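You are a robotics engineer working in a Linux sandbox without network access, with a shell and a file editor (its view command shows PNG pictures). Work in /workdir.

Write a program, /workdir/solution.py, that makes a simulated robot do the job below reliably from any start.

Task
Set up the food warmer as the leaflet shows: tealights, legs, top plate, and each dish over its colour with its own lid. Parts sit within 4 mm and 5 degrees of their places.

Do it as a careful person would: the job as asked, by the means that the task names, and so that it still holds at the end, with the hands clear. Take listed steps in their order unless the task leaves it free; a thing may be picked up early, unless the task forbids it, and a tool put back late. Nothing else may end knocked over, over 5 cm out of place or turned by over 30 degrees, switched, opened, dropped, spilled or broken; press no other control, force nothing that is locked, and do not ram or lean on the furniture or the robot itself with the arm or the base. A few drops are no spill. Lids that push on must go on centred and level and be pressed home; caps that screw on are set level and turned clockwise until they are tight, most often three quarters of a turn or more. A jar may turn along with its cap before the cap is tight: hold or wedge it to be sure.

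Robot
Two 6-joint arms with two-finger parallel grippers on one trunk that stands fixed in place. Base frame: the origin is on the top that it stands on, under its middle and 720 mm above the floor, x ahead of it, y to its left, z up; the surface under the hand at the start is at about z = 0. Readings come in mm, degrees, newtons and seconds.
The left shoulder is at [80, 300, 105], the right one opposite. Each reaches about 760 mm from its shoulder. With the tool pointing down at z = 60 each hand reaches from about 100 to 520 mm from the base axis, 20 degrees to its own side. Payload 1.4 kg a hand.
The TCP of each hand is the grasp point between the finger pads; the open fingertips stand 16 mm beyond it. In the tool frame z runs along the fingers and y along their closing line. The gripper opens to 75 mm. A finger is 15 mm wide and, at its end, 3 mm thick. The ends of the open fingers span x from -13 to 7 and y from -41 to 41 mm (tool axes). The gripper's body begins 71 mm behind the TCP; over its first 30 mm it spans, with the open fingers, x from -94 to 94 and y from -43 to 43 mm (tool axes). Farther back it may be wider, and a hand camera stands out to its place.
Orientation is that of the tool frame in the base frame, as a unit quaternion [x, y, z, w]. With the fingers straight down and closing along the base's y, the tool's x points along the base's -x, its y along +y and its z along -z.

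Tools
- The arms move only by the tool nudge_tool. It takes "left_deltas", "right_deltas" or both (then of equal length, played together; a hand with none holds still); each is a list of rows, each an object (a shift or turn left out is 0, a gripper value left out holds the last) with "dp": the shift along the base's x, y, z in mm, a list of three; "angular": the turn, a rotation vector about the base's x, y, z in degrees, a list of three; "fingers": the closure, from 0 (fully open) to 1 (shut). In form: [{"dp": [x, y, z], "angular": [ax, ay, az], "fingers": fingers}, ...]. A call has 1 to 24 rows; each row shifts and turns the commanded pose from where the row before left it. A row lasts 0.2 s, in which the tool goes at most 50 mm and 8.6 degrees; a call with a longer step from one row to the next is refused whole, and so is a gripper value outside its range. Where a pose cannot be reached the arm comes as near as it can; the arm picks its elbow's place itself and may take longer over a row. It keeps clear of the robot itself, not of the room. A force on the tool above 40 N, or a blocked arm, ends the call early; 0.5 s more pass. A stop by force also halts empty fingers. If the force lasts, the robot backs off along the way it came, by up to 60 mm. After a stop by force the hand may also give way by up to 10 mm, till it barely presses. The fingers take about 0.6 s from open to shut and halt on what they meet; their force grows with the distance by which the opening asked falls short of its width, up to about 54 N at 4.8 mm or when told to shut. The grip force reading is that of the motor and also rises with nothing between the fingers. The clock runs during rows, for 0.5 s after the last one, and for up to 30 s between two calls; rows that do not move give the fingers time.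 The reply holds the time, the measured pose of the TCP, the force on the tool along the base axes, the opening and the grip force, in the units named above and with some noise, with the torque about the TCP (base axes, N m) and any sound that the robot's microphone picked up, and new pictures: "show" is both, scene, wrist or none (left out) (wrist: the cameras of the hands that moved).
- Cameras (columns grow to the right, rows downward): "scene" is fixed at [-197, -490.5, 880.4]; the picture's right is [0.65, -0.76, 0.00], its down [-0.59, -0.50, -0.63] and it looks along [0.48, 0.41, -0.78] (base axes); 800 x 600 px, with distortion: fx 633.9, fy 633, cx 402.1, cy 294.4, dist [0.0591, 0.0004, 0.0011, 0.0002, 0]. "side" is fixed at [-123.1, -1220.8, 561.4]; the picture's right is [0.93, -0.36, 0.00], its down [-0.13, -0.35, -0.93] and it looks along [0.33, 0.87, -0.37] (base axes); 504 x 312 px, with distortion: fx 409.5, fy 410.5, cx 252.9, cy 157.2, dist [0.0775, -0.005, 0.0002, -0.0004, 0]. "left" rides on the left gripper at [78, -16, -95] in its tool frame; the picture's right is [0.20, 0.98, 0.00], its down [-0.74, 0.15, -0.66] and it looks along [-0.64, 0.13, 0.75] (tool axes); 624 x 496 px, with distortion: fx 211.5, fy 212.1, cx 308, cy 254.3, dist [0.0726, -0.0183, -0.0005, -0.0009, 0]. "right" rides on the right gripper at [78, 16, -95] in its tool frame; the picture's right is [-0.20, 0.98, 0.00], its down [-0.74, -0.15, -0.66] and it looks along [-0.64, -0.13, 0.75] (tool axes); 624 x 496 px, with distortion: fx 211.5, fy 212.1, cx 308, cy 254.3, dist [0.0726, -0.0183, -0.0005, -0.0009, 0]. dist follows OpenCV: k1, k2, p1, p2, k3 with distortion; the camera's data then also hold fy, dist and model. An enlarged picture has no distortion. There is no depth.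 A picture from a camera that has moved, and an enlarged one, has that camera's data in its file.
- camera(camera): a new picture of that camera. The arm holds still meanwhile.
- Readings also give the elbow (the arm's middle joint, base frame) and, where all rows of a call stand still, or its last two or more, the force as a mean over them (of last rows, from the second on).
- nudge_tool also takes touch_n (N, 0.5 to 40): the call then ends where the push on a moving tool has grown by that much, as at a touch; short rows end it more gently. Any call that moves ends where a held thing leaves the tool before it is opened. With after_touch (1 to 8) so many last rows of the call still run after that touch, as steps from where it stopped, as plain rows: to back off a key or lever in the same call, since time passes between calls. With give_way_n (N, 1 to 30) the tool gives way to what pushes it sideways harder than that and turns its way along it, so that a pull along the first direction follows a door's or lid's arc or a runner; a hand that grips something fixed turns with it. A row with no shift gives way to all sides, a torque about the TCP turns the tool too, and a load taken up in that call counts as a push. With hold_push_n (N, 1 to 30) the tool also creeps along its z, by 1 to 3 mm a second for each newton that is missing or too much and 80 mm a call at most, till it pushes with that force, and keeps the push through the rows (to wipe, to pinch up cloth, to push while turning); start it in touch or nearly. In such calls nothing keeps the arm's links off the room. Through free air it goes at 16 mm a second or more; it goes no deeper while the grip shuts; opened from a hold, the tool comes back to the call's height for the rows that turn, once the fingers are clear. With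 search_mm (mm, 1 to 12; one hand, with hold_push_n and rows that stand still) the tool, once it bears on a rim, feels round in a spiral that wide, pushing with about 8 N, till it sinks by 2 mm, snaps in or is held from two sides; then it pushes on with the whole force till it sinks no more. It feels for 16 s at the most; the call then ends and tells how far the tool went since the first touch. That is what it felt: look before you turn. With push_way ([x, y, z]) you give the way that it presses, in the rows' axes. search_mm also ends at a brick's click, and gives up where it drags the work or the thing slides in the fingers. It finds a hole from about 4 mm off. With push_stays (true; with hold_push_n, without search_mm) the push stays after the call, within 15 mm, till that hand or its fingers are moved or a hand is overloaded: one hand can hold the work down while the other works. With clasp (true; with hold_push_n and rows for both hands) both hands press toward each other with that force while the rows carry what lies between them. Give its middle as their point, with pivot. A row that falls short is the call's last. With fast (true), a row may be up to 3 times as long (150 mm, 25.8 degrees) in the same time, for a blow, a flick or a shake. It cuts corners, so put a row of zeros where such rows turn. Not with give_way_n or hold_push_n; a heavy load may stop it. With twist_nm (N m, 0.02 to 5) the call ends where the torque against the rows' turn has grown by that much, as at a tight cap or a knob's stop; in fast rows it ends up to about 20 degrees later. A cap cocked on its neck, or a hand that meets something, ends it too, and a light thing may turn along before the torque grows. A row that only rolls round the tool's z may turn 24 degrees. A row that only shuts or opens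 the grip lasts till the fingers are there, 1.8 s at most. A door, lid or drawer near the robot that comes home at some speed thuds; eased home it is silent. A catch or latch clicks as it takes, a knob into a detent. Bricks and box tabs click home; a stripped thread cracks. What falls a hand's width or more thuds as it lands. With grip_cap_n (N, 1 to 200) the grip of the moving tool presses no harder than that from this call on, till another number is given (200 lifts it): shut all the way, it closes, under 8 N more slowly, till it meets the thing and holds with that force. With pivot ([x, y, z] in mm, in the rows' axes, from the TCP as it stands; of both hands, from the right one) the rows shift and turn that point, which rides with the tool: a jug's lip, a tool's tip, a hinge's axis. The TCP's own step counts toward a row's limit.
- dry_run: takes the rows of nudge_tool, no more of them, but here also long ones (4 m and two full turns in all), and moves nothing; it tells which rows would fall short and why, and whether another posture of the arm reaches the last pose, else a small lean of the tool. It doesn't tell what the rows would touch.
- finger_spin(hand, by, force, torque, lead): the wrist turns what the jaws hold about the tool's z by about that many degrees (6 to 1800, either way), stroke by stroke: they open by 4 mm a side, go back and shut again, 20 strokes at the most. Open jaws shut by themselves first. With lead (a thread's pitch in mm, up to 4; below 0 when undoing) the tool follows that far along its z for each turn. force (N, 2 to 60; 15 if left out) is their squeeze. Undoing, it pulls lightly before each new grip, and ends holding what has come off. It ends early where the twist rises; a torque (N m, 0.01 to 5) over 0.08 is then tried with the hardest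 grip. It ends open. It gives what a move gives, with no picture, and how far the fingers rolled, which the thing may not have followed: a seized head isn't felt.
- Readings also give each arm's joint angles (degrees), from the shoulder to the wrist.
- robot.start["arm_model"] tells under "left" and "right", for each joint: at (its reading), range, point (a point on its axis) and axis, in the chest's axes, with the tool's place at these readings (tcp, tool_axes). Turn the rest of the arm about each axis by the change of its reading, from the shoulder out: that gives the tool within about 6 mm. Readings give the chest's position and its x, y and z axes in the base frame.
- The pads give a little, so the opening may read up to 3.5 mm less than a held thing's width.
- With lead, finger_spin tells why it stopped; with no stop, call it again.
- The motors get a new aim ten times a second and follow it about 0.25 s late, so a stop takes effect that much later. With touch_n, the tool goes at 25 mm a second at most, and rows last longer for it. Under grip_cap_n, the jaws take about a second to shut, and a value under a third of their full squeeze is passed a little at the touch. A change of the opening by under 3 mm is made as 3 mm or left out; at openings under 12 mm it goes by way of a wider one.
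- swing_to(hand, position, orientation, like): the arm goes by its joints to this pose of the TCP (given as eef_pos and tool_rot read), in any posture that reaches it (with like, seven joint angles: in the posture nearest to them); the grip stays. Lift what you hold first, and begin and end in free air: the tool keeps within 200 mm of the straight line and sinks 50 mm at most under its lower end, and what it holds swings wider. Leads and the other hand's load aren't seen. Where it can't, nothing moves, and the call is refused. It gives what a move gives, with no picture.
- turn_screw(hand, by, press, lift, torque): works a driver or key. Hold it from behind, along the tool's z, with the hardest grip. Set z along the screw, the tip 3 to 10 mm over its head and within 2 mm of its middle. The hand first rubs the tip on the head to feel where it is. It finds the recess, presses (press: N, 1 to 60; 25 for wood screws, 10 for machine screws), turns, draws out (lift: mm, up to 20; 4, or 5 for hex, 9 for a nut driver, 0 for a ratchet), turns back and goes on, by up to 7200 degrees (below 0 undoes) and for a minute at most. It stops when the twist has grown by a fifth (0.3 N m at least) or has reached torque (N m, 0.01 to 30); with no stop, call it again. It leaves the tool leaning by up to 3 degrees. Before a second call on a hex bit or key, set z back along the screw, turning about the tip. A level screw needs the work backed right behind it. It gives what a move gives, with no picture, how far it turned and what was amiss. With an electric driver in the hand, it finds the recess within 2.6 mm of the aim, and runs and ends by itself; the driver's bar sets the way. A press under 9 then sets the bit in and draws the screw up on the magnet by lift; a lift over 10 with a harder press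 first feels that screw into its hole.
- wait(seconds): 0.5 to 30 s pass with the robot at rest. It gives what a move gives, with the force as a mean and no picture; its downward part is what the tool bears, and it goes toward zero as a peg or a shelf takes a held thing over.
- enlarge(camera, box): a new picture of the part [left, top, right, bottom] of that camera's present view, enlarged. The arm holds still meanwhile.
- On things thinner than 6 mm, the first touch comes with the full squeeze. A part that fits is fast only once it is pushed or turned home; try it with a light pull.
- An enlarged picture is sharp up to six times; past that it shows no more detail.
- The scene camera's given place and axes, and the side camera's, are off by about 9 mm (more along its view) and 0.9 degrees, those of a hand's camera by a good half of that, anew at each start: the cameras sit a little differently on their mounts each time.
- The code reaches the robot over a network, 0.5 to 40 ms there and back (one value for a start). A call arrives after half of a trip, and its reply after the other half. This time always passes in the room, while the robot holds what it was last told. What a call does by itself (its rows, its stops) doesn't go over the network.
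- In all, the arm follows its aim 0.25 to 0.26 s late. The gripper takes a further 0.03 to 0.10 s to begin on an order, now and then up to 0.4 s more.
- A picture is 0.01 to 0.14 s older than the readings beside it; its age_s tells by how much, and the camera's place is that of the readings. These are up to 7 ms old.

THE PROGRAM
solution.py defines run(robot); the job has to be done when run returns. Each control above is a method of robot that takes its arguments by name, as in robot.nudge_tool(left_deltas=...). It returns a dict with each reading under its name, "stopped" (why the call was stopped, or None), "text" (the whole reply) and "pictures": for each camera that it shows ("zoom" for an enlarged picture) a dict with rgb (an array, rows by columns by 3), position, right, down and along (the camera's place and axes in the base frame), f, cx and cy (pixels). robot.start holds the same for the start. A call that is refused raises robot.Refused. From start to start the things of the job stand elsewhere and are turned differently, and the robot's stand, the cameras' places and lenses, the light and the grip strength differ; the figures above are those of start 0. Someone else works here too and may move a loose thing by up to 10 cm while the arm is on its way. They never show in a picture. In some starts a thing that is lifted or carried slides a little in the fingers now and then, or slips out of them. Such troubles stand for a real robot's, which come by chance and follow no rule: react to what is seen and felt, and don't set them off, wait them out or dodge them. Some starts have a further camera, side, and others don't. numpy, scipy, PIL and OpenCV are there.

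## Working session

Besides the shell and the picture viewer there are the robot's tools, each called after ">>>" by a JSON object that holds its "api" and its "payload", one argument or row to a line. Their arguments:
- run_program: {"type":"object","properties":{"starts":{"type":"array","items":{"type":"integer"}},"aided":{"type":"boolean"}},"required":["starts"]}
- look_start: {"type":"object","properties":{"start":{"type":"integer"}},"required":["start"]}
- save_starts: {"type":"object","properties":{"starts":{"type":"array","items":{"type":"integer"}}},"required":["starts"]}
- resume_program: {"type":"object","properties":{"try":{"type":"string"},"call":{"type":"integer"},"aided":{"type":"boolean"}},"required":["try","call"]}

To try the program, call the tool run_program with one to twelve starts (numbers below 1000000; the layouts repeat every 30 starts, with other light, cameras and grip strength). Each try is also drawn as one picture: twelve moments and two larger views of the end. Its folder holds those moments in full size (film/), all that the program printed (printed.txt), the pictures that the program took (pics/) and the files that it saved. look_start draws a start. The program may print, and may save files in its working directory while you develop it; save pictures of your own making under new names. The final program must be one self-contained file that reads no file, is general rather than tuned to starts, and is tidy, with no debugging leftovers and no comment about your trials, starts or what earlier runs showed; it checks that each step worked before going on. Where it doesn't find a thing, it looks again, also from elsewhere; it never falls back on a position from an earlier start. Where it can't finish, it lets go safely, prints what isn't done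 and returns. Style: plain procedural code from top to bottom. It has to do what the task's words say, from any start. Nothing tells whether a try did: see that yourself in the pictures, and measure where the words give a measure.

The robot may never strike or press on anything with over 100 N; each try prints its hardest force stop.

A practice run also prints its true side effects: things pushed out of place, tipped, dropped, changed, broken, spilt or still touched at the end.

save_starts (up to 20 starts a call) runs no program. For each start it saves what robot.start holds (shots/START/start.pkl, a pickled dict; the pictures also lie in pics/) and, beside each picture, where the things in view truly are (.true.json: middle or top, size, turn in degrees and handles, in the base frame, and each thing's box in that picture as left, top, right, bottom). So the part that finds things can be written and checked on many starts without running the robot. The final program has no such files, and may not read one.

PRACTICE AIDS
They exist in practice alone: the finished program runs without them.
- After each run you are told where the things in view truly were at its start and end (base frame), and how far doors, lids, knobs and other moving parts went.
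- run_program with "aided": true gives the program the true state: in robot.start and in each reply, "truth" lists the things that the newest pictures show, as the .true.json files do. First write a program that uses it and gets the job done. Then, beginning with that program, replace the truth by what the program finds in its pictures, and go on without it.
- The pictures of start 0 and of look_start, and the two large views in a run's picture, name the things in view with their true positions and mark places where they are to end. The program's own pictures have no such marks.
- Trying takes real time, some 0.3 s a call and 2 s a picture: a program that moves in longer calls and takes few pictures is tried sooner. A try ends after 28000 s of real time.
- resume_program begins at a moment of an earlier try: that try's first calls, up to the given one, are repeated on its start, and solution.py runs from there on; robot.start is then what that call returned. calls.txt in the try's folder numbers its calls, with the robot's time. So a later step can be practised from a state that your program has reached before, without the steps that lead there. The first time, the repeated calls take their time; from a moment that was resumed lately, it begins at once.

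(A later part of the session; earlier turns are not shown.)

```bash
cd /workdir && cat src/4_motion.py src/5_look.py
```

```text
# ---------------------------------------------------------------------------------------------------- room to move

def known(job, *but):
    return [thing for thing in job["things"] if thing["T"] is not None and thing not in but]


def holders(job, thing):
    return [side for side in SIDES if job["arms"][side]["held"] is thing]


def hand_points(arm, opening):
    """Points on the fingers, and points on the rest of the hand with its camera, in the tool frame."""
    sections = [[np.interp(z, np.array(FINGER)[:, 0], column) for column in np.array(FINGER).T]
                for z in (-58, -45, -35, -25, -15, -6, 2, 10, 16)]
    fingers = [(x, way * (opening / 2 + y), z) for z, x0, x1, y0, y1 in sections
               for x in np.linspace(x0, x1, 4) for y in (y0, y1) for way in (1, -1)]
    brackets = [(x, way * (opening / 2 + y), -52) for x in range(-100, -50, 13) for y in (3, 15, 27) for way in (1, -1)]
    body = [(x, y, -71) for x in np.linspace(-94, 10, 8) for y in np.linspace(-50, 50, 8)]
    lens = arm["mount"][:3, 3]
    camera = [lens + (x, y, z) for x in (-12, 0, 12, 24) for y in (-19, -7, 7, 19) for z in (-24, 12)]
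    camera += [lens * (share, share, 1) for share in (0.25, 0.4, 0.55, 0.7)]
    return np.array(fingers), np.array(brackets + body + camera)


def underside(kind):
    """Points under a part, out to its rim, in its own frame."""
    _, _, half_x, half_y, rounding, bottom, _ = BLOCKS[kind][0]
    grid = np.mgrid[-1:1:8j, -1:1:8j].reshape(2, -1).T
    spread = grid * (half_x, half_y) + rounding * grid * np.abs(grid).max(axis=1, keepdims=True) / norm(grid, axis=1)[:, None]
    return np.c_[spread, np.full(len(grid), bottom)]


def blocks_of(thing):
    """An upright frame for the thing, and the blocks that it fills there."""
    if tilt_of(thing["T"]) < 8:
        return levelled(thing["T"]), BLOCKS[thing["kind"]]
    points = apply(thing["T"], thing["shape"]["points"])
    low, high = points.min(axis=0), points.max(axis=0)
    return np.eye(4), [(*(low + high)[:2] / 2, *(high - low)[:2] / 2, 0, low[2], high[2])]


def gaps_to_blocks(things, points, floors=True):
    """How far beside and how far above each block the points are."""
    beside, above = [np.full(points.shape[:-1], 1e3)], [np.full(points.shape[:-1], 1e3)]
    for thing in things:
        frame, blocks = blocks_of(thing)
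        u, v, w = np.moveaxis(apply(inv(frame), points), -1, 0)
        for x, y, half_x, half_y, rounding, _, top in blocks[thing["kind"] in FLOORS and not floors:]:
            beside.append(distance_to_rectangle(u - x, v - y, half_x, half_y) - rounding)
            above.append(w - top)
    return np.array(beside), np.array(above)


def gap_to_leaflet(job, points):
    """How far the points are in front of the nearest that the leaflet can lean behind the board."""
    if job["board"]["T"] is None:
        return np.full(points.shape[:-1], 1e3)
    u, _, w = np.moveaxis(apply(inv(job["board"]["T"]), points), -1, 0)
    lean = np.radians(LEAFLET_LEAN)
    return (BOARD_HALF[0] + 6 - u) * np.cos(lean) + (w + BOARD_TOP) * np.sin(lean)


def room_around(job, things, points, floors=True):
    beside, above = gaps_to_blocks(things, points, floors)
    return np.minimum(np.maximum(beside, above).min(axis=0), gap_to_leaflet(job, points)).min(axis=-1)


def lift_needed(job, arm, tools):
    """How much higher each tool pose has to be for the hand and its load to pass over everything."""
    points = np.vstack(hand_points(arm, arm["opening"]))
    if arm["held"]:
        points = np.vstack([points, apply(arm["in_hand"], underside(arm["held"]["kind"]))])
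    points = apply(tools, points)
    beside, above = gaps_to_blocks(known(job, arm["held"]), points)
    over_things = np.where(beside < 20, 14 - above, -1e3).max(axis=0)
    off_leaflet = (7 - gap_to_leaflet(job, points)) / np.sin(np.radians(LEAFLET_LEAN))
    return np.maximum(over_things, off_leaflet).max(axis=-1)


def azimuth(arm, T):
    return np.degrees(np.arctan2(T[..., 1, 3] - arm["foot"][1], T[..., 0, 3] - arm["foot"][0]))


def swung(arm, angles):
    """A turn about the arm's own upright axis."""
    return pose((*arm["foot"], 0)) @ spun(angles) @ pose((*-arm["foot"], 0))


def leaned(arm, tools, angles):
    """The tool poses with the fingers pointing farther out, which gives the arm more reach and height."""
    bearing = np.radians(azimuth(arm, tools))
    axis = np.stack([np.sin(bearing), -np.cos(bearing), 0 * bearing], axis=-1)
    return shifted(tools, np.concatenate([0 * axis, axis * np.asarray(angles)[..., None]], axis=-1))


def cleared(job, paths):
    """The paths raised over what lies below them, and leaned where one hand needs that to reach."""
    arms = job["arms"]
    first = next(iter(paths.values()))
    along = np.r_[0, np.cumsum(norm(np.diff(first[:, :2, 3], axis=0), axis=1) + 2)]
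    apart = np.abs(along - along[:, None])
    lean = np.zeros(len(first))
    for _ in range(14):
        result = {side: leaned(arms[side], path, lean) for side, path in paths.items()}
        lift = np.max([lift_needed(job, arms[side], path) for side, path in result.items()], axis=0)
        height = first[:, 2, 3] + np.maximum(lift, 0)
        height = np.max(height - 0.7 * apart, axis=1)
        height = np.minimum(np.maximum.accumulate(height), np.maximum.accumulate(height[::-1])[::-1])
        result = {side: raised(path, height - first[:, 2, 3]) for side, path in result.items()}
        spare = np.min([spare_at(arms[side], path) for side, path in result.items()], axis=0)
        if spare.min() > 1.5 or len(paths) > 1:
            break
        lean = np.max(lean + 2.5 * (spare <= 1.5) - 0.2 * apart, axis=1)
    if spare.min() < 0.3:
        raise RuntimeError("no way within reach")
    return result


# ---------------------------------------------------------------------------------------------------- moving

def carried_pose(job, thing):
    """Where the thing is, judged by the one or two hands that hold it."""
    cross = np.vstack([np.eye(3), -np.eye(3)]) * 15
    arms = [job["arms"][side] for side in holders(job, thing)]
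    own = np.vstack([apply(inv(arm["in_hand"]), cross) for arm in arms])
    there = np.vstack([apply(tool_of(arm), cross) for arm in arms])
    rotation = Rotation.align_vectors(there - there.mean(axis=0), own - own.mean(axis=0))[0].as_matrix()
    return pose(there.mean(axis=0) - rotation @ own.mean(axis=0), rotation)


def nudge(job, rows, **options):
    """Plays rows, takes in the readings, and notices a stop or a load that has left the fingers."""
    reply = job["robot"].nudge_tool(**{side + "_deltas": part for side, part in rows.items()}, **options)
    for side, arm in job["arms"].items():
        arm["read"], arm["opening"] = read_tool(reply, side), reply[side + "_opening"]
    for arm in job["arms"].values():
        if arm["held"]:
            arm["held"]["T"] = carried_pose(job, arm["held"])
    for arm in job["arms"].values():
        if arm["held"] and arm["opening"] < 0.4 * GRIPS[arm["held"]["kind"]]["width"]:
            thing, arm["held"] = arm["held"], None
            thing["seen"] = False
            raise RuntimeError(f"the {thing['name']} slipped out")
    if reply["stopped"] or "out of reach" in reply["text"]:
        raise RuntimeError(f"the arm stopped: {reply['stopped'] or 'out of reach'}")


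def glide(job, paths, pace, **options):
    """Takes the hands from where they are through true poses, at no more than pace mm a row."""
    steps = {}
    for side, path in paths.items():
        arm = job["arms"][side]
        readings = [arm["read"], *reading_for(arm, np.reshape(path, (-1, 4, 4)))]
        steps[side] = np.array([gap(b, a) for a, b in zip(readings, readings[1:])])
    sizes = [np.maximum(norm(part[:, :3], axis=1) / pace, norm(part[:, 3:], axis=1) / min(pace / 2, 7))
             for part in steps.values()]
    counts = np.maximum(np.ceil(np.max(sizes, axis=0)), 1).astype(int)
    rows = {side: [{"dp": step[:3].tolist(), "angular": step[3:].tolist()}
                   for step in np.repeat(part / counts[:, None], counts, axis=0)] + [{}] for side, part in steps.items()}
    for first in range(0, counts.sum() + 1, 24):
        nudge(job, {side: part[first:first + 24] for side, part in rows.items()}, **options)


def settle(job, goals, within=0.5):
    """Works against the joints' friction until the hands, or the foot of what one holds, are at the goals."""
    for attempt in range(6):
        aims, worst = {}, 0
        for side, goal in goals.items():
            arm = job["arms"][side]
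            point = pose(arm["in_hand"][:3, 3]) if arm["held"] and len(goals) == 1 else np.eye(4)
            miss = gap(goal @ point, tool_of(arm) @ point)
            if attempt > 2 or norm(miss[3:]) < within:
                miss[3:] = 0
            aims[side] = shifted(tool_of(arm) @ point, miss) @ inv(point)
            worst = max(worst, norm(miss * (1, 1, 0.6, 1, 1, 1)))
        if worst < within:
            return
        if attempt > 1 and worst > 5:
            raise RuntimeError("something is in the hand's way")
        glide(job, aims, 6)


def travel(job, goals, stay_clear=False):
    """Moves the hands straight up, across above everything, and straight down to the goals."""
    lines = {}
    for side, goal in goals.items():
        arm = job["arms"][side]
        first, last = (azimuth(arm, T) * (len(goals) == 1) for T in (tool_of(arm), goal))
        start = swung(arm, -first) @ tool_of(arm)
        lines[side] = first, last, start, gap(swung(arm, -last) @ goal, start)
    length = max(norm(step[:3]) + 3 * norm(step[3:]) + 6 * abs(last - first) for first, last, _, step in lines.values())
    shares = np.linspace(0, 1, int(length / 20) + 2)
    paths = cleared(job, {side: swung(job["arms"][side], first + shares * (last - first)) @
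                          shifted(start, np.outer(shares, step)) for side, (first, last, start, step) in lines.items()})
    glide(job, paths, 30)
    if not stay_clear:
        glide(job, goals, 8)


def set_fingers(job, sides, opening, force=200):
    closure = float(np.clip(1 - opening / FULL_OPENING, 0, 1))
    nudge(job, {side: [{"fingers": closure}, {}, {}] for side in sides}, grip_cap_n=force)


def go_to_post(job, side, radius, bearing, height, lean=0):
    """Moves a hand to a place above the things; the bearing counts toward the arm's own side."""
    arm = job["arms"][side]
    post = swung(arm, bearing * arm["outward"]) @ pose((*(arm["foot"] + (radius, 0)), height), DOWN)
    if norm(gap(leaned(arm, post, lean), tool_of(arm))[:2]) > 15:
        travel(job, {side: leaned(arm, post, lean)}, stay_clear=True)


def park(job, sides):
    for side in sides:
        go_to_post(job, side, *PARKING[side])


DOWN = np.diag([-1.0, 1.0, -1.0])
PARKING = {"left": (200, 10, 160), "right": (200, 40, 160)}


# ---------------------------------------------------------------------------------------------------- looking

# Posts from which a hand camera overlooks the board: radius, bearing, height and lean.
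LOOKOUTS = [[(200, 0, 160), (200, -30, 160), (200, -60, 160), (380, -35, 150, 15)],
            [(260, 10, 160, 5), (300, -20, 170, 10), (300, -55, 170, 10), (160, -25, 160)]]


def photograph(job, side):
    forget_drift(job["arms"][side])
    return job["robot"].camera(camera=side)["pictures"][side]


def tour(job, lookouts):
    """Pictures from each hand at its lookouts. The other hand keeps out of the way meanwhile."""
    pictures = {}
    for side in SIDES:
        park(job, [other for other in SIDES if other != side])
        pictures[side] = []
        for post in [(200, 30, 160)] * (side == "right") + lookouts:
            go_to_post(job, side, *post)
            pictures[side].append(photograph(job, side))
    return pictures


def floor_for(job, thing):
    return job["board"]["T"][2, 3] + (PLATE_RAILS if thing["kind"] == "plate" else 0)


def survey(job):
    """Finds the board and all parts, and how the cameras and the arms' readings are off."""
    arms, board = job["arms"], job["board"]
    pictures = {side: [] for side in SIDES}
    unlearnt = {side: {key: arm[key] for key in ("errors", "error_doubt", "mount")} for side, arm in arms.items()}
    for lookouts in LOOKOUTS:
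        views = []
        for side, taken in tour(job, lookouts).items():
            pictures[side] += taken
            arms[side].update(unlearnt[side])
            arms[side]["cast"] = colour_cast([view_of(arms[side], picture) for picture in pictures[side]])
            calibrate_mount(arms[side], pictures[side])
            unlearnt[side] = {key: arms[side][key] for key in ("errors", "error_doubt")}
            views += [view_of(arms[side], picture) for picture in pictures[side]]
        for thing in job["things"]:
            thing["T"] = None
        board["T"], board["slack"] = next(iter(guesses(views, board, BOARD_TOP)), None), slack_for("board", ROUGH)
        if board["T"] is None:
            continue
        board["T"] = locate(arms, views, [board], (24, 18, 12, 8, 5, 3))[0][0]
        for thing in job["things"][1:]:
            support, T = find(views, thing, known(job), floor_for(job, thing))
            if support > 0.45:
                thing["T"], thing["slack"] = T, slack_for(thing["kind"], ROUGH)
                if thing["kind"] == "base" and not read_marks(views, thing):
                    thing["T"] = None
        for side in SIDES:
            arms[side].update(unlearnt[side])
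        for thing, T in zip(known(job), locate(arms, views, known(job), (24, 16, 10, 6, 3, 2))[0]):
            thing["T"], thing["home"], thing["seen"] = T, T, True
        if len(known(job)) == len(job["things"]):
            return


def look(job, sides, wanted=(), loose=None):
    """Brings all that shows in those hands' cameras up to date, and the wanted things with most care.

    A thing that is held, or the loose one that has just been let go, may be off in any way.
    """
    arms = job["arms"]
    views = [view_of(arms[side], photograph(job, side)) for side in sides]
    loose = loose or next((arms[side]["held"] for side in sides if arms[side]["held"]), None)
    things = known(job, loose)
    for view in views:
        view["in_front"] += [(gripper_shape(arm["opening"]), inv(view["tool"] @ view["mount"]) @ tool_of(arm))
                             for arm in arms.values() if arm is not view["arm"]]
    hiding = [dict(view, in_front=view["in_front"] + [(loose["shape"], inv(view["tool"] @ view["mount"]) @ loose["T"])])
              if loose else view for view in views]
    unlearnt = {side: {key: arm[key] for key in ("errors", "error_doubt")} for side, arm in arms.items()}
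    for last in (False, True):
        for thing in things:
            slack = FIXED if thing["kind"] == "board" else NEAR if thing in wanted else SETTLED
            thing["slack"] = slack_for(thing["kind"], slack)
        poses, shown, support = locate(arms, hiding, things, (14, 8, 5, 3, 2))
        moved = False
        for thing, amount, share in zip(things, shown, support):
            if not last and share < 0.5 and thing["kind"] != "board" and (amount > 12 or thing in wanted):
                others = [other for other in things if other is not thing]
                better, T = refit(hiding, thing, others, thing["T"], ROUGH)
                if better < 0.65:
                    better, T = find(hiding, thing, others, thing["T"][2, 3])
                if better > 0.65:
                    thing["T"], moved = keep_heading(thing, T), True
        if not moved:
            break
        for side in SIDES:
            arms[side].update(unlearnt[side])
    for thing, T, amount, share in zip(things, poses, shown, support):
        thing["T"] = T
        if thing in wanted:
            thing["seen"] = amount > 5 and share > 0.4
    if loose:
        for view, fitted in zip(views, hiding):
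            view["tool"] = fitted["tool"]
        start = carried_pose(job, loose) if holders(job, loose) else loose["T"]
        best = (0, start)
        for slack, handicap in ((GRIPPED, 0), (LOOSE, 0.08), (TUMBLED, 0.16)):
            if best[0] < 0.8:
                share, T = refit(views, loose, things, start, slack)
                best = max(best, (share - handicap, T), key=lambda entry: entry[0])
        loose["seen"], loose["T"] = best[0] > 0.35, best[1] if best[0] > 0.35 else start
        for side in holders(job, loose):
            arms[side]["in_hand"] = inv(tool_of(arms[side])) @ loose["T"]
    for thing in [*wanted, *[loose] * bool(loose)]:
        if not thing["seen"]:
            raise RuntimeError(f"the {thing['name']} isn't where it was")


def keep_heading(thing, T):
    """T, turned end for end if that is nearer to how the thing stood."""
    return T @ spun(180) if T[:2, 0] @ thing["T"][:2, 0] < 0 else T


def search(job, thing):
    """Looks for a lost thing from all lookouts."""
    for lookouts in LOOKOUTS:
        views = [view_of(job["arms"][side], picture) for side, taken in tour(job, lookouts).items() for picture in taken]
        others = known(job, thing)
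        for other in others:
            other["slack"] = slack_for(other["kind"], FIXED if other["kind"] == "board" else SETTLED)
        locate(job["arms"], views, others, (12, 6, 3, 2))
        support, T = find(views, thing, others, floor_for(job, thing))
        if support > 0.5:
            thing["T"], thing["seen"] = keep_heading(thing, T), True
            return
    raise RuntimeError(f"the {thing['name']} is nowhere to be seen")
```

```bash
cd /workdir && cat src/6_job.py src/dev.py
```

```text
# ---------------------------------------------------------------------------------------------------- choosing grips

# How each part is held: its width there, the opening that passes over it, how far beside its middle, how high above
# its foot the fingertips end, the place along the fingers that meets it, and the squeeze. Last, how far above its
# seat it first meets what guides it.
GRIPS = {
    "tealight": {"width": 38, "open": 52, "beside": (0,), "tips": 5.5, "pad": 10, "force": 14, "guided": 5},
    "leg": {"width": 14, "open": 32, "beside": (0,), "tips": 46, "pad": 0, "force": 30, "guided": 12},
    "plate": {"width": 9, "open": 36, "beside": HANDLES, "tips": 20, "pad": 0, "force": 200, "guided": 15},
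    "dish": {"width": 11, "open": 27, "beside": (40.3, -40.3), "tips": 29, "pad": 12, "force": 30, "guided": 34},
    "lid": {"width": 21, "open": 40, "beside": (0,), "tips": 24, "pad": 3, "force": 22, "guided": 8},
}
HOVER = 6
LIFT_OFF = 20
ARM_RADIUS = 62


def grips_on(kind):
    """Leans, and for each the tool's pose in the part's frame."""
    grip = GRIPS[kind]
    for lean, cant, beside in product(range(0, 33, 4), range(-18, 19, 6) if kind == "plate" else [0], grip["beside"]):
        rotation = turn((cant, 0, 0)) @ turn((0, -lean, 0)) @ DOWN
        lowest = min((rotation @ (x, 0, FINGERTIP))[2] for x in FINGER[-1][1:3])
        yield np.hypot(lean, cant), pose((-rotation[0, 2] * grip["pad"], beside, grip["tips"] - lowest), rotation)


def spins_of(kind):
    return spun(np.arange(0, 360, 6 if kind in ROUND else 180))


def approach_height(kind):
    """How far above its grip the hand is clear of the part."""
    return max(block[-1] for block in BLOCKS[kind]) - GRIPS[kind]["tips"] + 10


def merit(job, arm, thing, tools, rise):
    """How well each tool pose suits the arm, there and that much higher: reach, room and an easy wrist."""
    spare = np.minimum(spare_at(arm, tools), spare_at(arm, raised(tools, rise)))
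    heading = np.degrees(np.arctan2(-tools[:, 1, 0], -tools[:, 0, 0]))
    roll = np.abs((heading - azimuth(arm, tools) + 180) % 360 - 180)
    able = (spare > 2.5) & (roll < 85) & (tools[:, 1, 3] * arm["outward"] > 105 - abs(arm["foot"][1]))
    room = np.zeros(len(tools))
    if able.any():
        fingers, rest = hand_points(arm, GRIPS[thing["kind"]]["open"])
        fingers, rest = apply(tools[able], fingers), apply(tools[able], rest)
        room[able] = np.min([2 * room_around(job, known(job, thing), fingers, floors=False),
                             room_around(job, known(job, thing), rest),
                             norm(rest[..., :2] - arm["foot"], axis=-1).min(axis=-1) - ARM_RADIUS], axis=0)
    ease = np.minimum(room, 8) + np.minimum(room, 25) / 8 + np.minimum(spare, 8) - (roll / 35) ** 2
    return np.where(able & (room > 3), ease, -np.inf)


def best_grip(job, side, thing, start, seat):
    """The merit and the pose on the thing of the hand's best grip for taking it from start to seat."""
    arm, kind = job["arms"][side], thing["kind"]
    climb = max(approach_height(kind), LIFT_OFF, (seat[2, 3] - start[2, 3] + 32) * (kind == "plate"))
    best = (-np.inf, None)
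    for lean, grip in grips_on(kind):
        options = spins_of(kind) @ grip
        taking = merit(job, arm, thing, levelled(start) @ options, climb)
        setting = merit(job, arm, thing, seat @ options, GRIPS[kind]["guided"] + HOVER + 8)
        total = taking + (setting if kind == "plate" else setting.max()) - 0.4 * lean
        if total.max() > best[0]:
            best = (total.max(), options[total.argmax()])
    return best


def free_spots(job, thing):
    """Places on the bare board where the thing can stand and both hands come near, the handiest first."""
    board = job["board"]["T"]
    points = np.mgrid[100:450:10, -200:201:10, 0:1].reshape(3, -1).T + (0, 0, board[2, 3])
    taken = known(job, thing) + [dict(other, T=other["home"]) for other in known(job) if other["kind"] in ("leg", "plate")]
    room = gaps_to_blocks([other for other in taken if other["kind"] != "board"], points)[0].min(axis=0)
    room = np.minimum(room, 15 - distance_to_rectangle(*apply(inv(board), points).T[:2], *BOARD_HALF))
    room -= np.abs(thing["shape"]["points"][:, :2]).max()
    reach = np.max([norm(points[:, :2] - arm["foot"], axis=1) for arm in job["arms"].values()], axis=0)
    spots = []
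    for i in np.argsort(reach - 2 * np.minimum(room, 45)):
        if room[i] > 20 and len(spots) < 4 and all(norm(points[i] - spot[:3, 3]) > 25 for spot in spots):
            spots.append(upright(*points[i], 90))
    return spots


def plan(job, thing):
    """The grips for the thing's next move, and a spot to hand it over at if no hand can bring it all the way."""
    seat = seat_of(job, thing)
    direct = {side: best_grip(job, side, thing, thing["T"], seat) for side in SIDES}
    if thing["kind"] == "plate":
        if all(grip is not None for _, grip in direct.values()):
            return {side: grip for side, (_, grip) in direct.items()}, None
        raise RuntimeError("the plate's handles are out of reach")
    side = max(SIDES, key=lambda name: direct[name][0])
    options = [(direct[side][0], side, direct[side][1], None)]
    for spot in free_spots(job, thing) if direct[side][0] < 29 else []:
        onward = max(best_grip(job, side, thing, spot, seat)[0] for side in SIDES)
        for side in SIDES:
            worth, grip = best_grip(job, side, thing, thing["T"], spot)
            options.append((min(worth, onward) - 3, side, grip, spot))
    worth, side, grip, spot = max(options, key=lambda option: option[0])
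    if worth == -np.inf:
        raise RuntimeError(f"no hand can get at the {thing['name']}")
    return {side: grip}, spot


# ---------------------------------------------------------------------------------------------------- the job

def seat_of(job, thing):
    """Where the thing belongs, on what bears it as that now stands."""
    if thing["kind"] == "plate":
        a, b = (apply(leg["T"], (0, 0, LEG_HEIGHT)) for leg in thing["rests_on"])
        return keep_heading(thing, upright(*(a + b) / 2, np.degrees(np.arctan2(b[0] - a[0], a[1] - b[1]))))
    support = levelled(thing["rests_on"][0]["T"])
    if thing["kind"] == "dish":
        support = keep_heading(job["base"], support)
    return support @ pose(thing["offset"])


def seat_error(job, thing, seat):
    """How far the thing is from the seat: sideways, in height, and in angle."""
    miss = gap(keep_heading(thing, seat), thing["T"])
    return norm(miss[:2]), -miss[2], tilt_of(thing["T"]) if thing["kind"] in ROUND else norm(miss[3:])


def is_seated(job, thing, seat):
    beside, height, angle = seat_error(job, thing, seat)
    return thing["seen"] and beside < 3.2 and abs(height) < 2.5 and angle < 4


def hands_for(job, thing, T):
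    """The poses of the hands that hold the thing, for it to be at T."""
    return {side: T @ inv(job["arms"][side]["in_hand"]) for side in holders(job, thing)}


def rise(job, sides, height):
    glide(job, {side: raised(tool_of(job["arms"][side]), height) for side in sides}, 6)


def pick(job, thing, grips):
    """Takes the thing with those grips and lifts it off."""
    kind, arms = thing["kind"], job["arms"]
    width = GRIPS[kind]["width"]
    park(job, [side for side in SIDES if side not in grips])
    set_fingers(job, grips, GRIPS[kind]["open"])

    def hands(height):
        return {side: raised(levelled(thing["T"]) @ grip, height) for side, grip in grips.items()}

    expected = thing["T"]
    for side, goal in hands(approach_height(kind)).items():
        travel(job, {side: goal})
    look(job, grips, [thing])
    change = gap(thing["T"], expected)
    if norm(change[:3]) > 8 or norm(change[3:]) > 8:
        raise RuntimeError(f"the {thing['name']} has been moved")
    settle(job, hands(approach_height(kind) - 6), 1.5)
    glide(job, hands(2), 5)
    settle(job, hands(0), 0.7)
    set_fingers(job, grips, 0, GRIPS[kind]["force"])
    if not all(width - 5 < arms[side]["opening"] < width + 4 for side in grips):
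        set_fingers(job, grips, GRIPS[kind]["open"])
        rise(job, grips, approach_height(kind))
        raise RuntimeError(f"the fingers missed the {thing['name']}")
    for side in grips:
        arms[side]["held"], arms[side]["in_hand"] = thing, inv(tool_of(arms[side])) @ thing["T"]
    rise(job, grips, LIFT_OFF)
    look(job, grips)


def let_go(job, thing):
    """Opens the fingers and takes the hands up clear of the thing."""
    sides = holders(job, thing)
    for side in sides:
        job["arms"][side]["held"] = None
    set_fingers(job, sides, GRIPS[thing["kind"]]["open"])
    rise(job, sides, min(approach_height(thing["kind"]), 26))


def put_down(job, thing, spot=None):
    """Brings the held thing to its seat, or to a spot on the board, lowers it in, and lets go."""
    kind, sides = thing["kind"], holders(job, thing)
    guided = GRIPS[kind]["guided"] if spot is None else 2
    supports = thing["rests_on"] if spot is None else []
    spin = np.eye(4)

    def seat(height=0):
        return raised((seat_of(job, thing) if spot is None else spot) @ spin, height)

    if len(sides) == 1:
        arm = job["arms"][sides[0]]
        worth = merit(job, arm, thing, seat() @ spins_of(kind) @ inv(arm["in_hand"]), guided + HOVER)
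        if worth.max() == -np.inf:
            raise RuntimeError(f"the {thing['name']} can't be set down as it is held")
        spin = spins_of(kind)[worth.argmax()]
    travel(job, hands_for(job, thing, seat(guided + HOVER + 2)))
    for _ in range(4):
        for _ in range(4):
            settle(job, hands_for(job, thing, seat(guided + HOVER)))
            look(job, sides, supports)
            if norm(gap(seat(guided + HOVER), thing["T"]) * (1, 1, 0.4, 0.6, 0.6, 0.6)) < 2:
                break
        settle(job, hands_for(job, thing, seat(guided + 2)), 0.4)
        glide(job, hands_for(job, thing, seat(-2)), 2.5)
        if seat_error(job, thing, seat())[1] < (2.5 if kind != "dish" or spot is not None else 8):
            break
        rise(job, sides, guided + HOVER + 2)
    else:
        raise RuntimeError(f"the {thing['name']} won't go in")
    rise(job, sides, max(seat_error(job, thing, seat())[1] + 2, 0))
    let_go(job, thing)
    thing["T"] = upright(*thing["T"][:2, 3], seat()[2, 3], yaw_of(thing["T"]))
    look(job, sides, supports, loose=thing)
    if is_seated(job, thing, seat()):
        thing["T"] = upright(*thing["T"][:2, 3], seat()[2, 3], yaw_of(thing["T"]))


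def install(job, thing):
    """Tries until the thing is seen to sit in its place. Tells whether it does."""
    spot = None
    for _ in range(8):
        try:
            if not holders(job, thing):
                if not thing["seen"]:
                    search(job, thing)
                if is_seated(job, thing, seat_of(job, thing)):
                    return True
                grips, spot = plan(job, thing)
                pick(job, thing, grips)
            put_down(job, thing, spot)
        except (RuntimeError, job["robot"].Refused) as trouble:
            print(f"{thing['name']}: {trouble}")
    return not holders(job, thing) and is_seated(job, thing, seat_of(job, thing))


def assign_places(job):
    """Notes for each part what bears it and where, and returns the parts in the leaflet's order."""
    def every(kind):
        return [thing for thing in job["things"] if thing["kind"] == kind]

    def nearest_first(things, places):
        """Pairs the parts with places on the base: the one farthest to the left goes to the leftmost place."""
        places = sorted(places, key=lambda y: -apply(base["T"], (0, y, 0))[1])
        return zip(sorted(things, key=lambda thing: -thing["T"][1, 3]), places)

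    base, plate = job["base"], every("plate")[0]
    order = []
    for kind, places in (("tealight", BAYS), ("leg", SLOTS)):
        for thing, y in list(nearest_first(every(kind), places))[::-1]:
            thing.update(rests_on=[base], offset=(0, y, BASE_TOP))
            order.append(thing)
    plate["rests_on"] = every("leg")
    dishes, lids = [], []
    for colour, y in zip(base["colour"], BAYS):
        dish, lid = (next(thing for thing in every(kind) if thing["colour"] == colour) for kind in ("dish", "lid"))
        dish.update(rests_on=[plate], offset=(0, y, PLATE_THICKNESS - DISH_UNDER_RIM))
        lid.update(rests_on=[dish], offset=(0, 0, DISH_HEIGHT - LID_SKIRT))
        dishes.append(dish)
        lids.append(lid)
    return order + [plate] + dishes + lids


def new_job(robot):
    things = [new_thing(kind, kind) for kind in ("board", "base", "plate")]
    things += [new_thing(f"{colour} {kind}", kind, colour) for kind in ("dish", "lid") for colour in COLOURS]
    things += [new_thing(f"{kind} {n + 1}", kind) for kind, count in (("leg", 2), ("tealight", 3)) for n in range(count)]
    return {"robot": robot, "arms": {side: new_arm(robot.start, side) for side in SIDES},
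            "things": things, "board": things[0], "base": things[1]}


def run(robot):
    job = new_job(robot)
    survey(job)
    missing = [thing["name"] for thing in job["things"] if thing["T"] is None]
    if missing:
        print("Nothing is set up. Not found: " + ", ".join(missing))
        return
    to_do = assign_places(job)
    while to_do and install(job, to_do[0]):
        to_do.pop(0)
    park(job, SIDES)
    print("Not done: " + ", ".join(thing["name"] for thing in to_do) if to_do else "The food warmer is set up.")


# ==== development instrumentation ====
import os, pickle, time, traceback
np.set_printoptions(precision=1, suppress=True, linewidth=220)
_log = open("log.txt", "w"); _raw = open("raw.pkl", "wb")
_S = {"call": 0, "reply": None, "pics": [], "job": None}
def log(*a):
    print(f"[{_S['call']}]", *a, file=_log, flush=True)
_print = print
def print(*a, **k):
    _print(*a, **k)
    if not k:
        _print(f"[{_S['call']}] !!!!", *a, file=_log, flush=True)
def log(*a):
    _print(f"[{_S['call']}]", *a, file=_log, flush=True)
def _p(T):
    return f"{T[:3,3]} yaw {yaw_of(T):.1f} tilt {tilt_of(T):.1f}"
class _Proxy:
    def __init__(s, robot):
        s.r = robot; s.start = robot.start; s.Refused = robot.Refused
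    def nudge_tool(s, **k):
        _S["call"] += 1
        rep = s.r.nudge_tool(**k)
        for side in SIDES:
            rows = k.get(side + "_deltas")
            if rows:
                d = np.sum([r.get("dp", [0, 0, 0]) for r in rows], axis=0); a = np.sum([r.get("angular", [0, 0, 0]) for r in rows], axis=0)
                before = read_tool(_S["reply"] or s.start, side); got = gap(read_tool(rep, side), before)
                log(f"   .{side[0]} n{len(rows)} cmd {np.r_[d,a].astype(float)} got {got} at {np.array(rep[side+'_eef_pos'])} F {np.array(rep[side+'_wrist_force'])} op {rep[side+'_opening']} g {rep[side+'_gripper_force']} t {rep['t']}")
        extra = [l for l in rep["text"].split("\n") if not l.startswith(("t:", "left_", "right_", "chest", "left joints allow", "right joints allow"))]
        if rep["stopped"] or extra: log("   STOP/TEXT", rep["stopped"], extra)
        _S["reply"] = rep
        pickle.dump((_S["call"], k, {a: b for a, b in rep.items() if a not in ("pictures", "text")}), _raw); _raw.flush()
        return rep
    def camera(s, **k):
        _S["call"] += 1
        rep = s.r.camera(**k)
        _S["pics"].append((_S["call"], k["camera"], rep["pictures"][k["camera"]], rep.get("truth")))
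        return rep
def overlay(job, side, picture, k=2):
    arm = job["arms"][side]; view = view_of(arm, picture); cam = view["tool"] @ view["mount"]
    things = known(job)
    e = expected_edges(view, [(t["shape"], inv(cam) @ t["T"]) for t in things] + view["in_front"], len(things) + 1)
    im = cv2.resize((255 * (view["rgb"] / 255.) ** 0.7).astype(np.uint8), None, fx=k, fy=k, interpolation=cv2.INTER_CUBIC)
    if e is not None:
        off, cl = match_edges(view, e, np.full(len(e["index"]), 3.0))
        for p, o, c in zip(e["pixels"], off, cl):
            cv2.circle(im, (int((p[0] + .5) * k * 8 - 4), int((p[1] + .5) * k * 8 - 4)), 8, (0, 255, 255) if c > .3 and abs(o) < 1.2 else (255, 0, 255), -1, cv2.LINE_AA, 3)
    return im
def _dump(job, name, extra=None):
    os.makedirs("states", exist_ok=True)
    pickle.dump(({k: v for k, v in job.items() if k != "robot"}, extra), open(f"states/{_S['call']:04d}_{name}.pkl", "wb"))
def _truth(thing, truth):
    name = {"dish": f"{thing['colour']} dish", "lid": f"{thing['colour']} dish lid", "leg": "warmer leg", "plate": "top plate", "base": "warmer base", "tealight": "tealight"}.get(thing["kind"])
    truth = truth.get("things", []) if isinstance(truth, dict) else truth or []
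    c = [t for t in truth if t["name"] == name]
    if not c: return ""
    t = min(c, key=lambda t: norm(np.array(t["centre"]) - thing["T"][:3, 3]))
    return f"TRUE {t['centre'][:2]} foot {t['foot_top_z'][0]} yaw {t['yaw']} tilt {t['tilt']}"
_look, _refit, _locate = look, refit, locate
def refit(views, thing, others, T, slack):
    r = _refit(views, thing, others, T, slack)
    if _S.get("in_look"): log(f"      refit {thing['name']} slack {slack[0]} support {r[0]:.2f} change {gap(r[1], T)}")
    return r
def locate(arms, views, things, reaches):
    before = [true_pose(v["arm"], v["read"]) for v in views]
    r = _locate(arms, views, things, reaches)
    log("      locate cam change", *[gap(v["tool"], b) for v, b in zip(views[:2], before)], " ".join(f"{t['name'].replace(' ','')}:{a:.0f}/{b:.2f}" for t, a, b in zip(things, r[1], r[2]) if a > 3))
    return r
def look(job, sides, wanted=(), loose=None, **k):
    _dump(job, "look", (list(sides), [t["name"] for t in wanted], loose and loose["name"]))
    n = len(_S["pics"]); before = {t["name"]: t["T"] for t in known(job)}; t0 = time.process_time(); _S["in_look"] = True
    try:
        return _look(job, sides, wanted, loose, **k)
    finally:
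        _S["in_look"] = False
        truth = _S["pics"][-1][3]
        for t in [*wanted, *([loose] if loose else []), *[job["arms"][s]["held"] for s in list(sides)[:1] if job["arms"][s]["held"]]]:
            log(f"   look {t['name']} {_p(t['T'])} change {gap(t['T'], before[t['name']])} {_truth(t, truth)} cpu {time.process_time()-t0:.1f}")
        os.makedirs("ov", exist_ok=True)
        for call, side, picture, _ in _S["pics"][n:]:
            cv2.imwrite(f"ov/{call:04d}_{side}.jpg", overlay(job, side, picture)[..., ::-1], [1, 88])
        del _S["pics"][:]
def _wrap(name, describe):
    inner = globals()[name]
    def outer(job, *a, **k):
        log(name.upper(), describe(job, *a, **k))
        r = inner(job, *a, **k)
        if name == "survey":
            _dump(job, "survey")
            for t in known(job): log("   ", t["name"], _p(t["T"]))
            for arm in job["arms"].values(): log("   errors", arm["errors"], "mount", gap(arm["mount"], arm["read_mount"]), "cast", arm["cast"] * 10)
        if name == "settle":
            log("   settled", *[gap(g, tool_of(job["arms"][s])) for s, g in a[0].items()])
        if name == "install": log("INSTALLED", a[0]["name"], r)
        return r
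    globals()[name] = outer
def _hand(job, s, T):
    arm = job["arms"][s]
    return f"{s} at {T[:3,3]} lean {np.degrees(np.arccos(min(-T[2,2],1))):.0f} roll {(np.degrees(np.arctan2(-T[1,0],-T[0,0]))-azimuth(arm,T)+180)%360-180:.0f}"
_wrap("survey", lambda job: "")
_wrap("search", lambda job, t: (_dump(job, "search", t["name"]), t["name"])[1])
_wrap("install", lambda job, t: t["name"])
_wrap("settle", lambda job, g, *a: "")
_wrap("pick", lambda job, t, grips: t["name"] + " " + "; ".join(_hand(job, s, levelled(t["T"]) @ g) for s, g in grips.items()))
_wrap("put_down", lambda job, t, spot=None: t["name"] + (" spot " + _p(spot) if spot is not None else " seat " + _p(seat_of(job, t))))
_wrap("let_go", lambda job, t: t["name"] + " " + _p(t["T"]) + " " + "; ".join(_hand(job, s, tool_of(job["arms"][s])) for s in holders(job, t)))
_seated = is_seated
def is_seated(job, thing, seat):
    r = _seated(job, thing, seat); e = seat_error(job, thing, seat)
    if e[0] < 30: log("   seated?", thing["name"], r, np.array(e))
    return r
_run = run
def run(robot):
    try:
        _run(_Proxy(robot))
    except Exception:
        log(traceback.format_exc()); _print(traceback.format_exc()[-600:])
```

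View /workdir/start0/pics/000_scene.png

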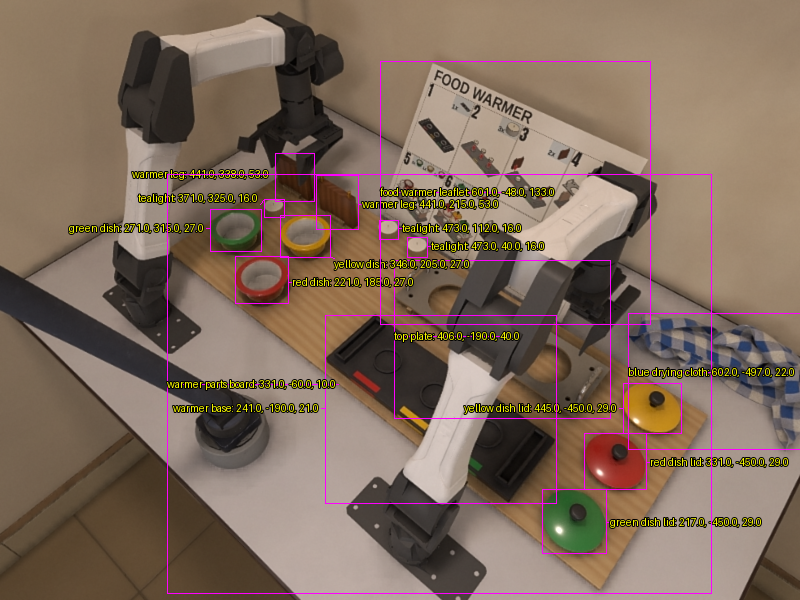

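```bash
cd /workdir && ls runs runs/008* runs/009* | head -80; cat lg.sh crops.py jl.py; cat solution.py | tail -60
```

```text
runs:
003_start2
004_start2
005_start2
005_start3
005_start9
006_start0
007_start0
008_start0
008_start2
009_start0

runs/008_start0:
calls.txt
film
film.png
log.txt
ov
pics
printed.txt
raw.pkl
solution.py
states

runs/008_start2:
calls.txt
film
film.png
log.txt
ov
pics
printed.txt
raw.pkl
solution.py
states

runs/009_start0:
calls.txt
film
film.png
pics
printed.txt
solution.py
#!/bin/bash
# lg.sh run from to [grep]
f=$(ls -d runs/$1*)/log.txt
awk -v a=$2 -v b=$3 '{n=substr($1,2)+0; if(n>=a&&n<=b) print}' $f | grep -E "${4:-.}" | grep -v "SETTLE " | sed -E 's/ +/ /g; s/\[ /[/g; s/ cpu.*//; s/ t [0-9.]+$//; s/-0\. /0 /g; s/\. / /g; s/\.\]/]/g' | cut -c1-${5:-190}
import sys,cv2,glob,numpy as np
run=sys.argv[1];box=[int(v) for v in sys.argv[2].split(',')];cols=int(sys.argv[3]);ims=[]
for n in sys.argv[4:]:
    f=glob.glob(f'runs/{run}*/ov/{int(n):04d}_*.jpg')[0];im=cv2.imread(f)[box[1]:box[3],box[0]:box[2]].copy()
    cv2.putText(im,n,(5,25),0,0.8,(0,255,255),2);ims.append(im)
while len(ims)%cols: ims.append(np.zeros_like(ims[0]))
im=np.vstack([np.hstack(ims[i:i+cols]) for i in range(0,len(ims),cols)])
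k=min(1,1500/im.shape[1]);cv2.imwrite('tmp/c.png',cv2.resize(im,None,fx=k,fy=k,interpolation=cv2.INTER_AREA))
import pickle,sys,numpy as np
from core import *
np.set_printoptions(precision=2,suppress=True,linewidth=220,sign=' ',floatmode='fixed')
def raw(run):
    f=open(f'runs/{run}/raw.pkl','rb');out=[]
    while True:
        try: out.append(pickle.load(f))
        except EOFError: return out
def lags(run,side):
    start=pickle.load(open('shots/0/start.pkl','rb'));arm=new_arm(start,side)
    cmd=pose((400,300*arm['outward'],120),np.diag([-1.,1,-1]));out=[]
    for call,k,rep in raw(run):
        rows=k.get(side+'_deltas')
        for r in rows or []: cmd=shifted(cmd,np.r_[r.get('dp',[0,0,0]),r.get('angular',[0,0,0])])
        read=read_tool(rep,side);J=posture(arm,read)[0][:,:6]
        out.append((call,len(rows or []),read,cmd,J,rep))
    return arm,out
if __name__=='__main__':
    run,side,a,b=sys.argv[1],sys.argv[2],int(sys.argv[3]),int(sys.argv[4])
    arm,out=lags(run,side)
    print('mean cart lag',np.mean([gap(o[3],o[2]) for o in out if o[1]],axis=0))
    last=None
    for call,n,read,cmd,J,rep in out:
        if last is not None and a<=call<=b:
            print(call,n,'lag',np.linalg.solve(J,gap(cmd,read)),'dcmd',np.linalg.solve(J,gap(cmd,last[1])),'dq',np.linalg.solve(J,gap(read,last[0])))
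        last=(read,cmd)
import numpy as np,pickle
def run(robot):
    def tr(r):
        t=r.get('truth');t=t.get('things') if isinstance(t,dict) else t
        return [(x['centre'],x['foot_top_z'],x['tilt']) for x in t if x['name']=='tealight' and x['centre'][1]<-200]
    def mv(dp,n=1):
        r=robot.nudge_tool(right_deltas=[{'dp':[v/n for v in dp]}]*n+[{}]*3,show='wrist')
        print(dp,r['right_eef_pos'],r['right_wrist_force'],r['right_ft_torque'],tr(r))
        return r
    mv([0,0,0]);mv([0,0,-3]);mv([0,0,-3]);mv([0,0,-3])
    robot.enlarge(camera='right',box=[250,170,380,290])
    for d in([2,0,0],[1.5,0,0],[-3.5,2,0],[0,1.5,0],[0,-5.5,0],[0,-1.5,0],[-2,3.5,0],[-2,0,0]): mv(d)
    robot.enlarge(camera='right',box=[250,170,380,290])
    mv([0,0,25],3)
    robot.enlarge(camera='right',box=[240,130,380,290])
```

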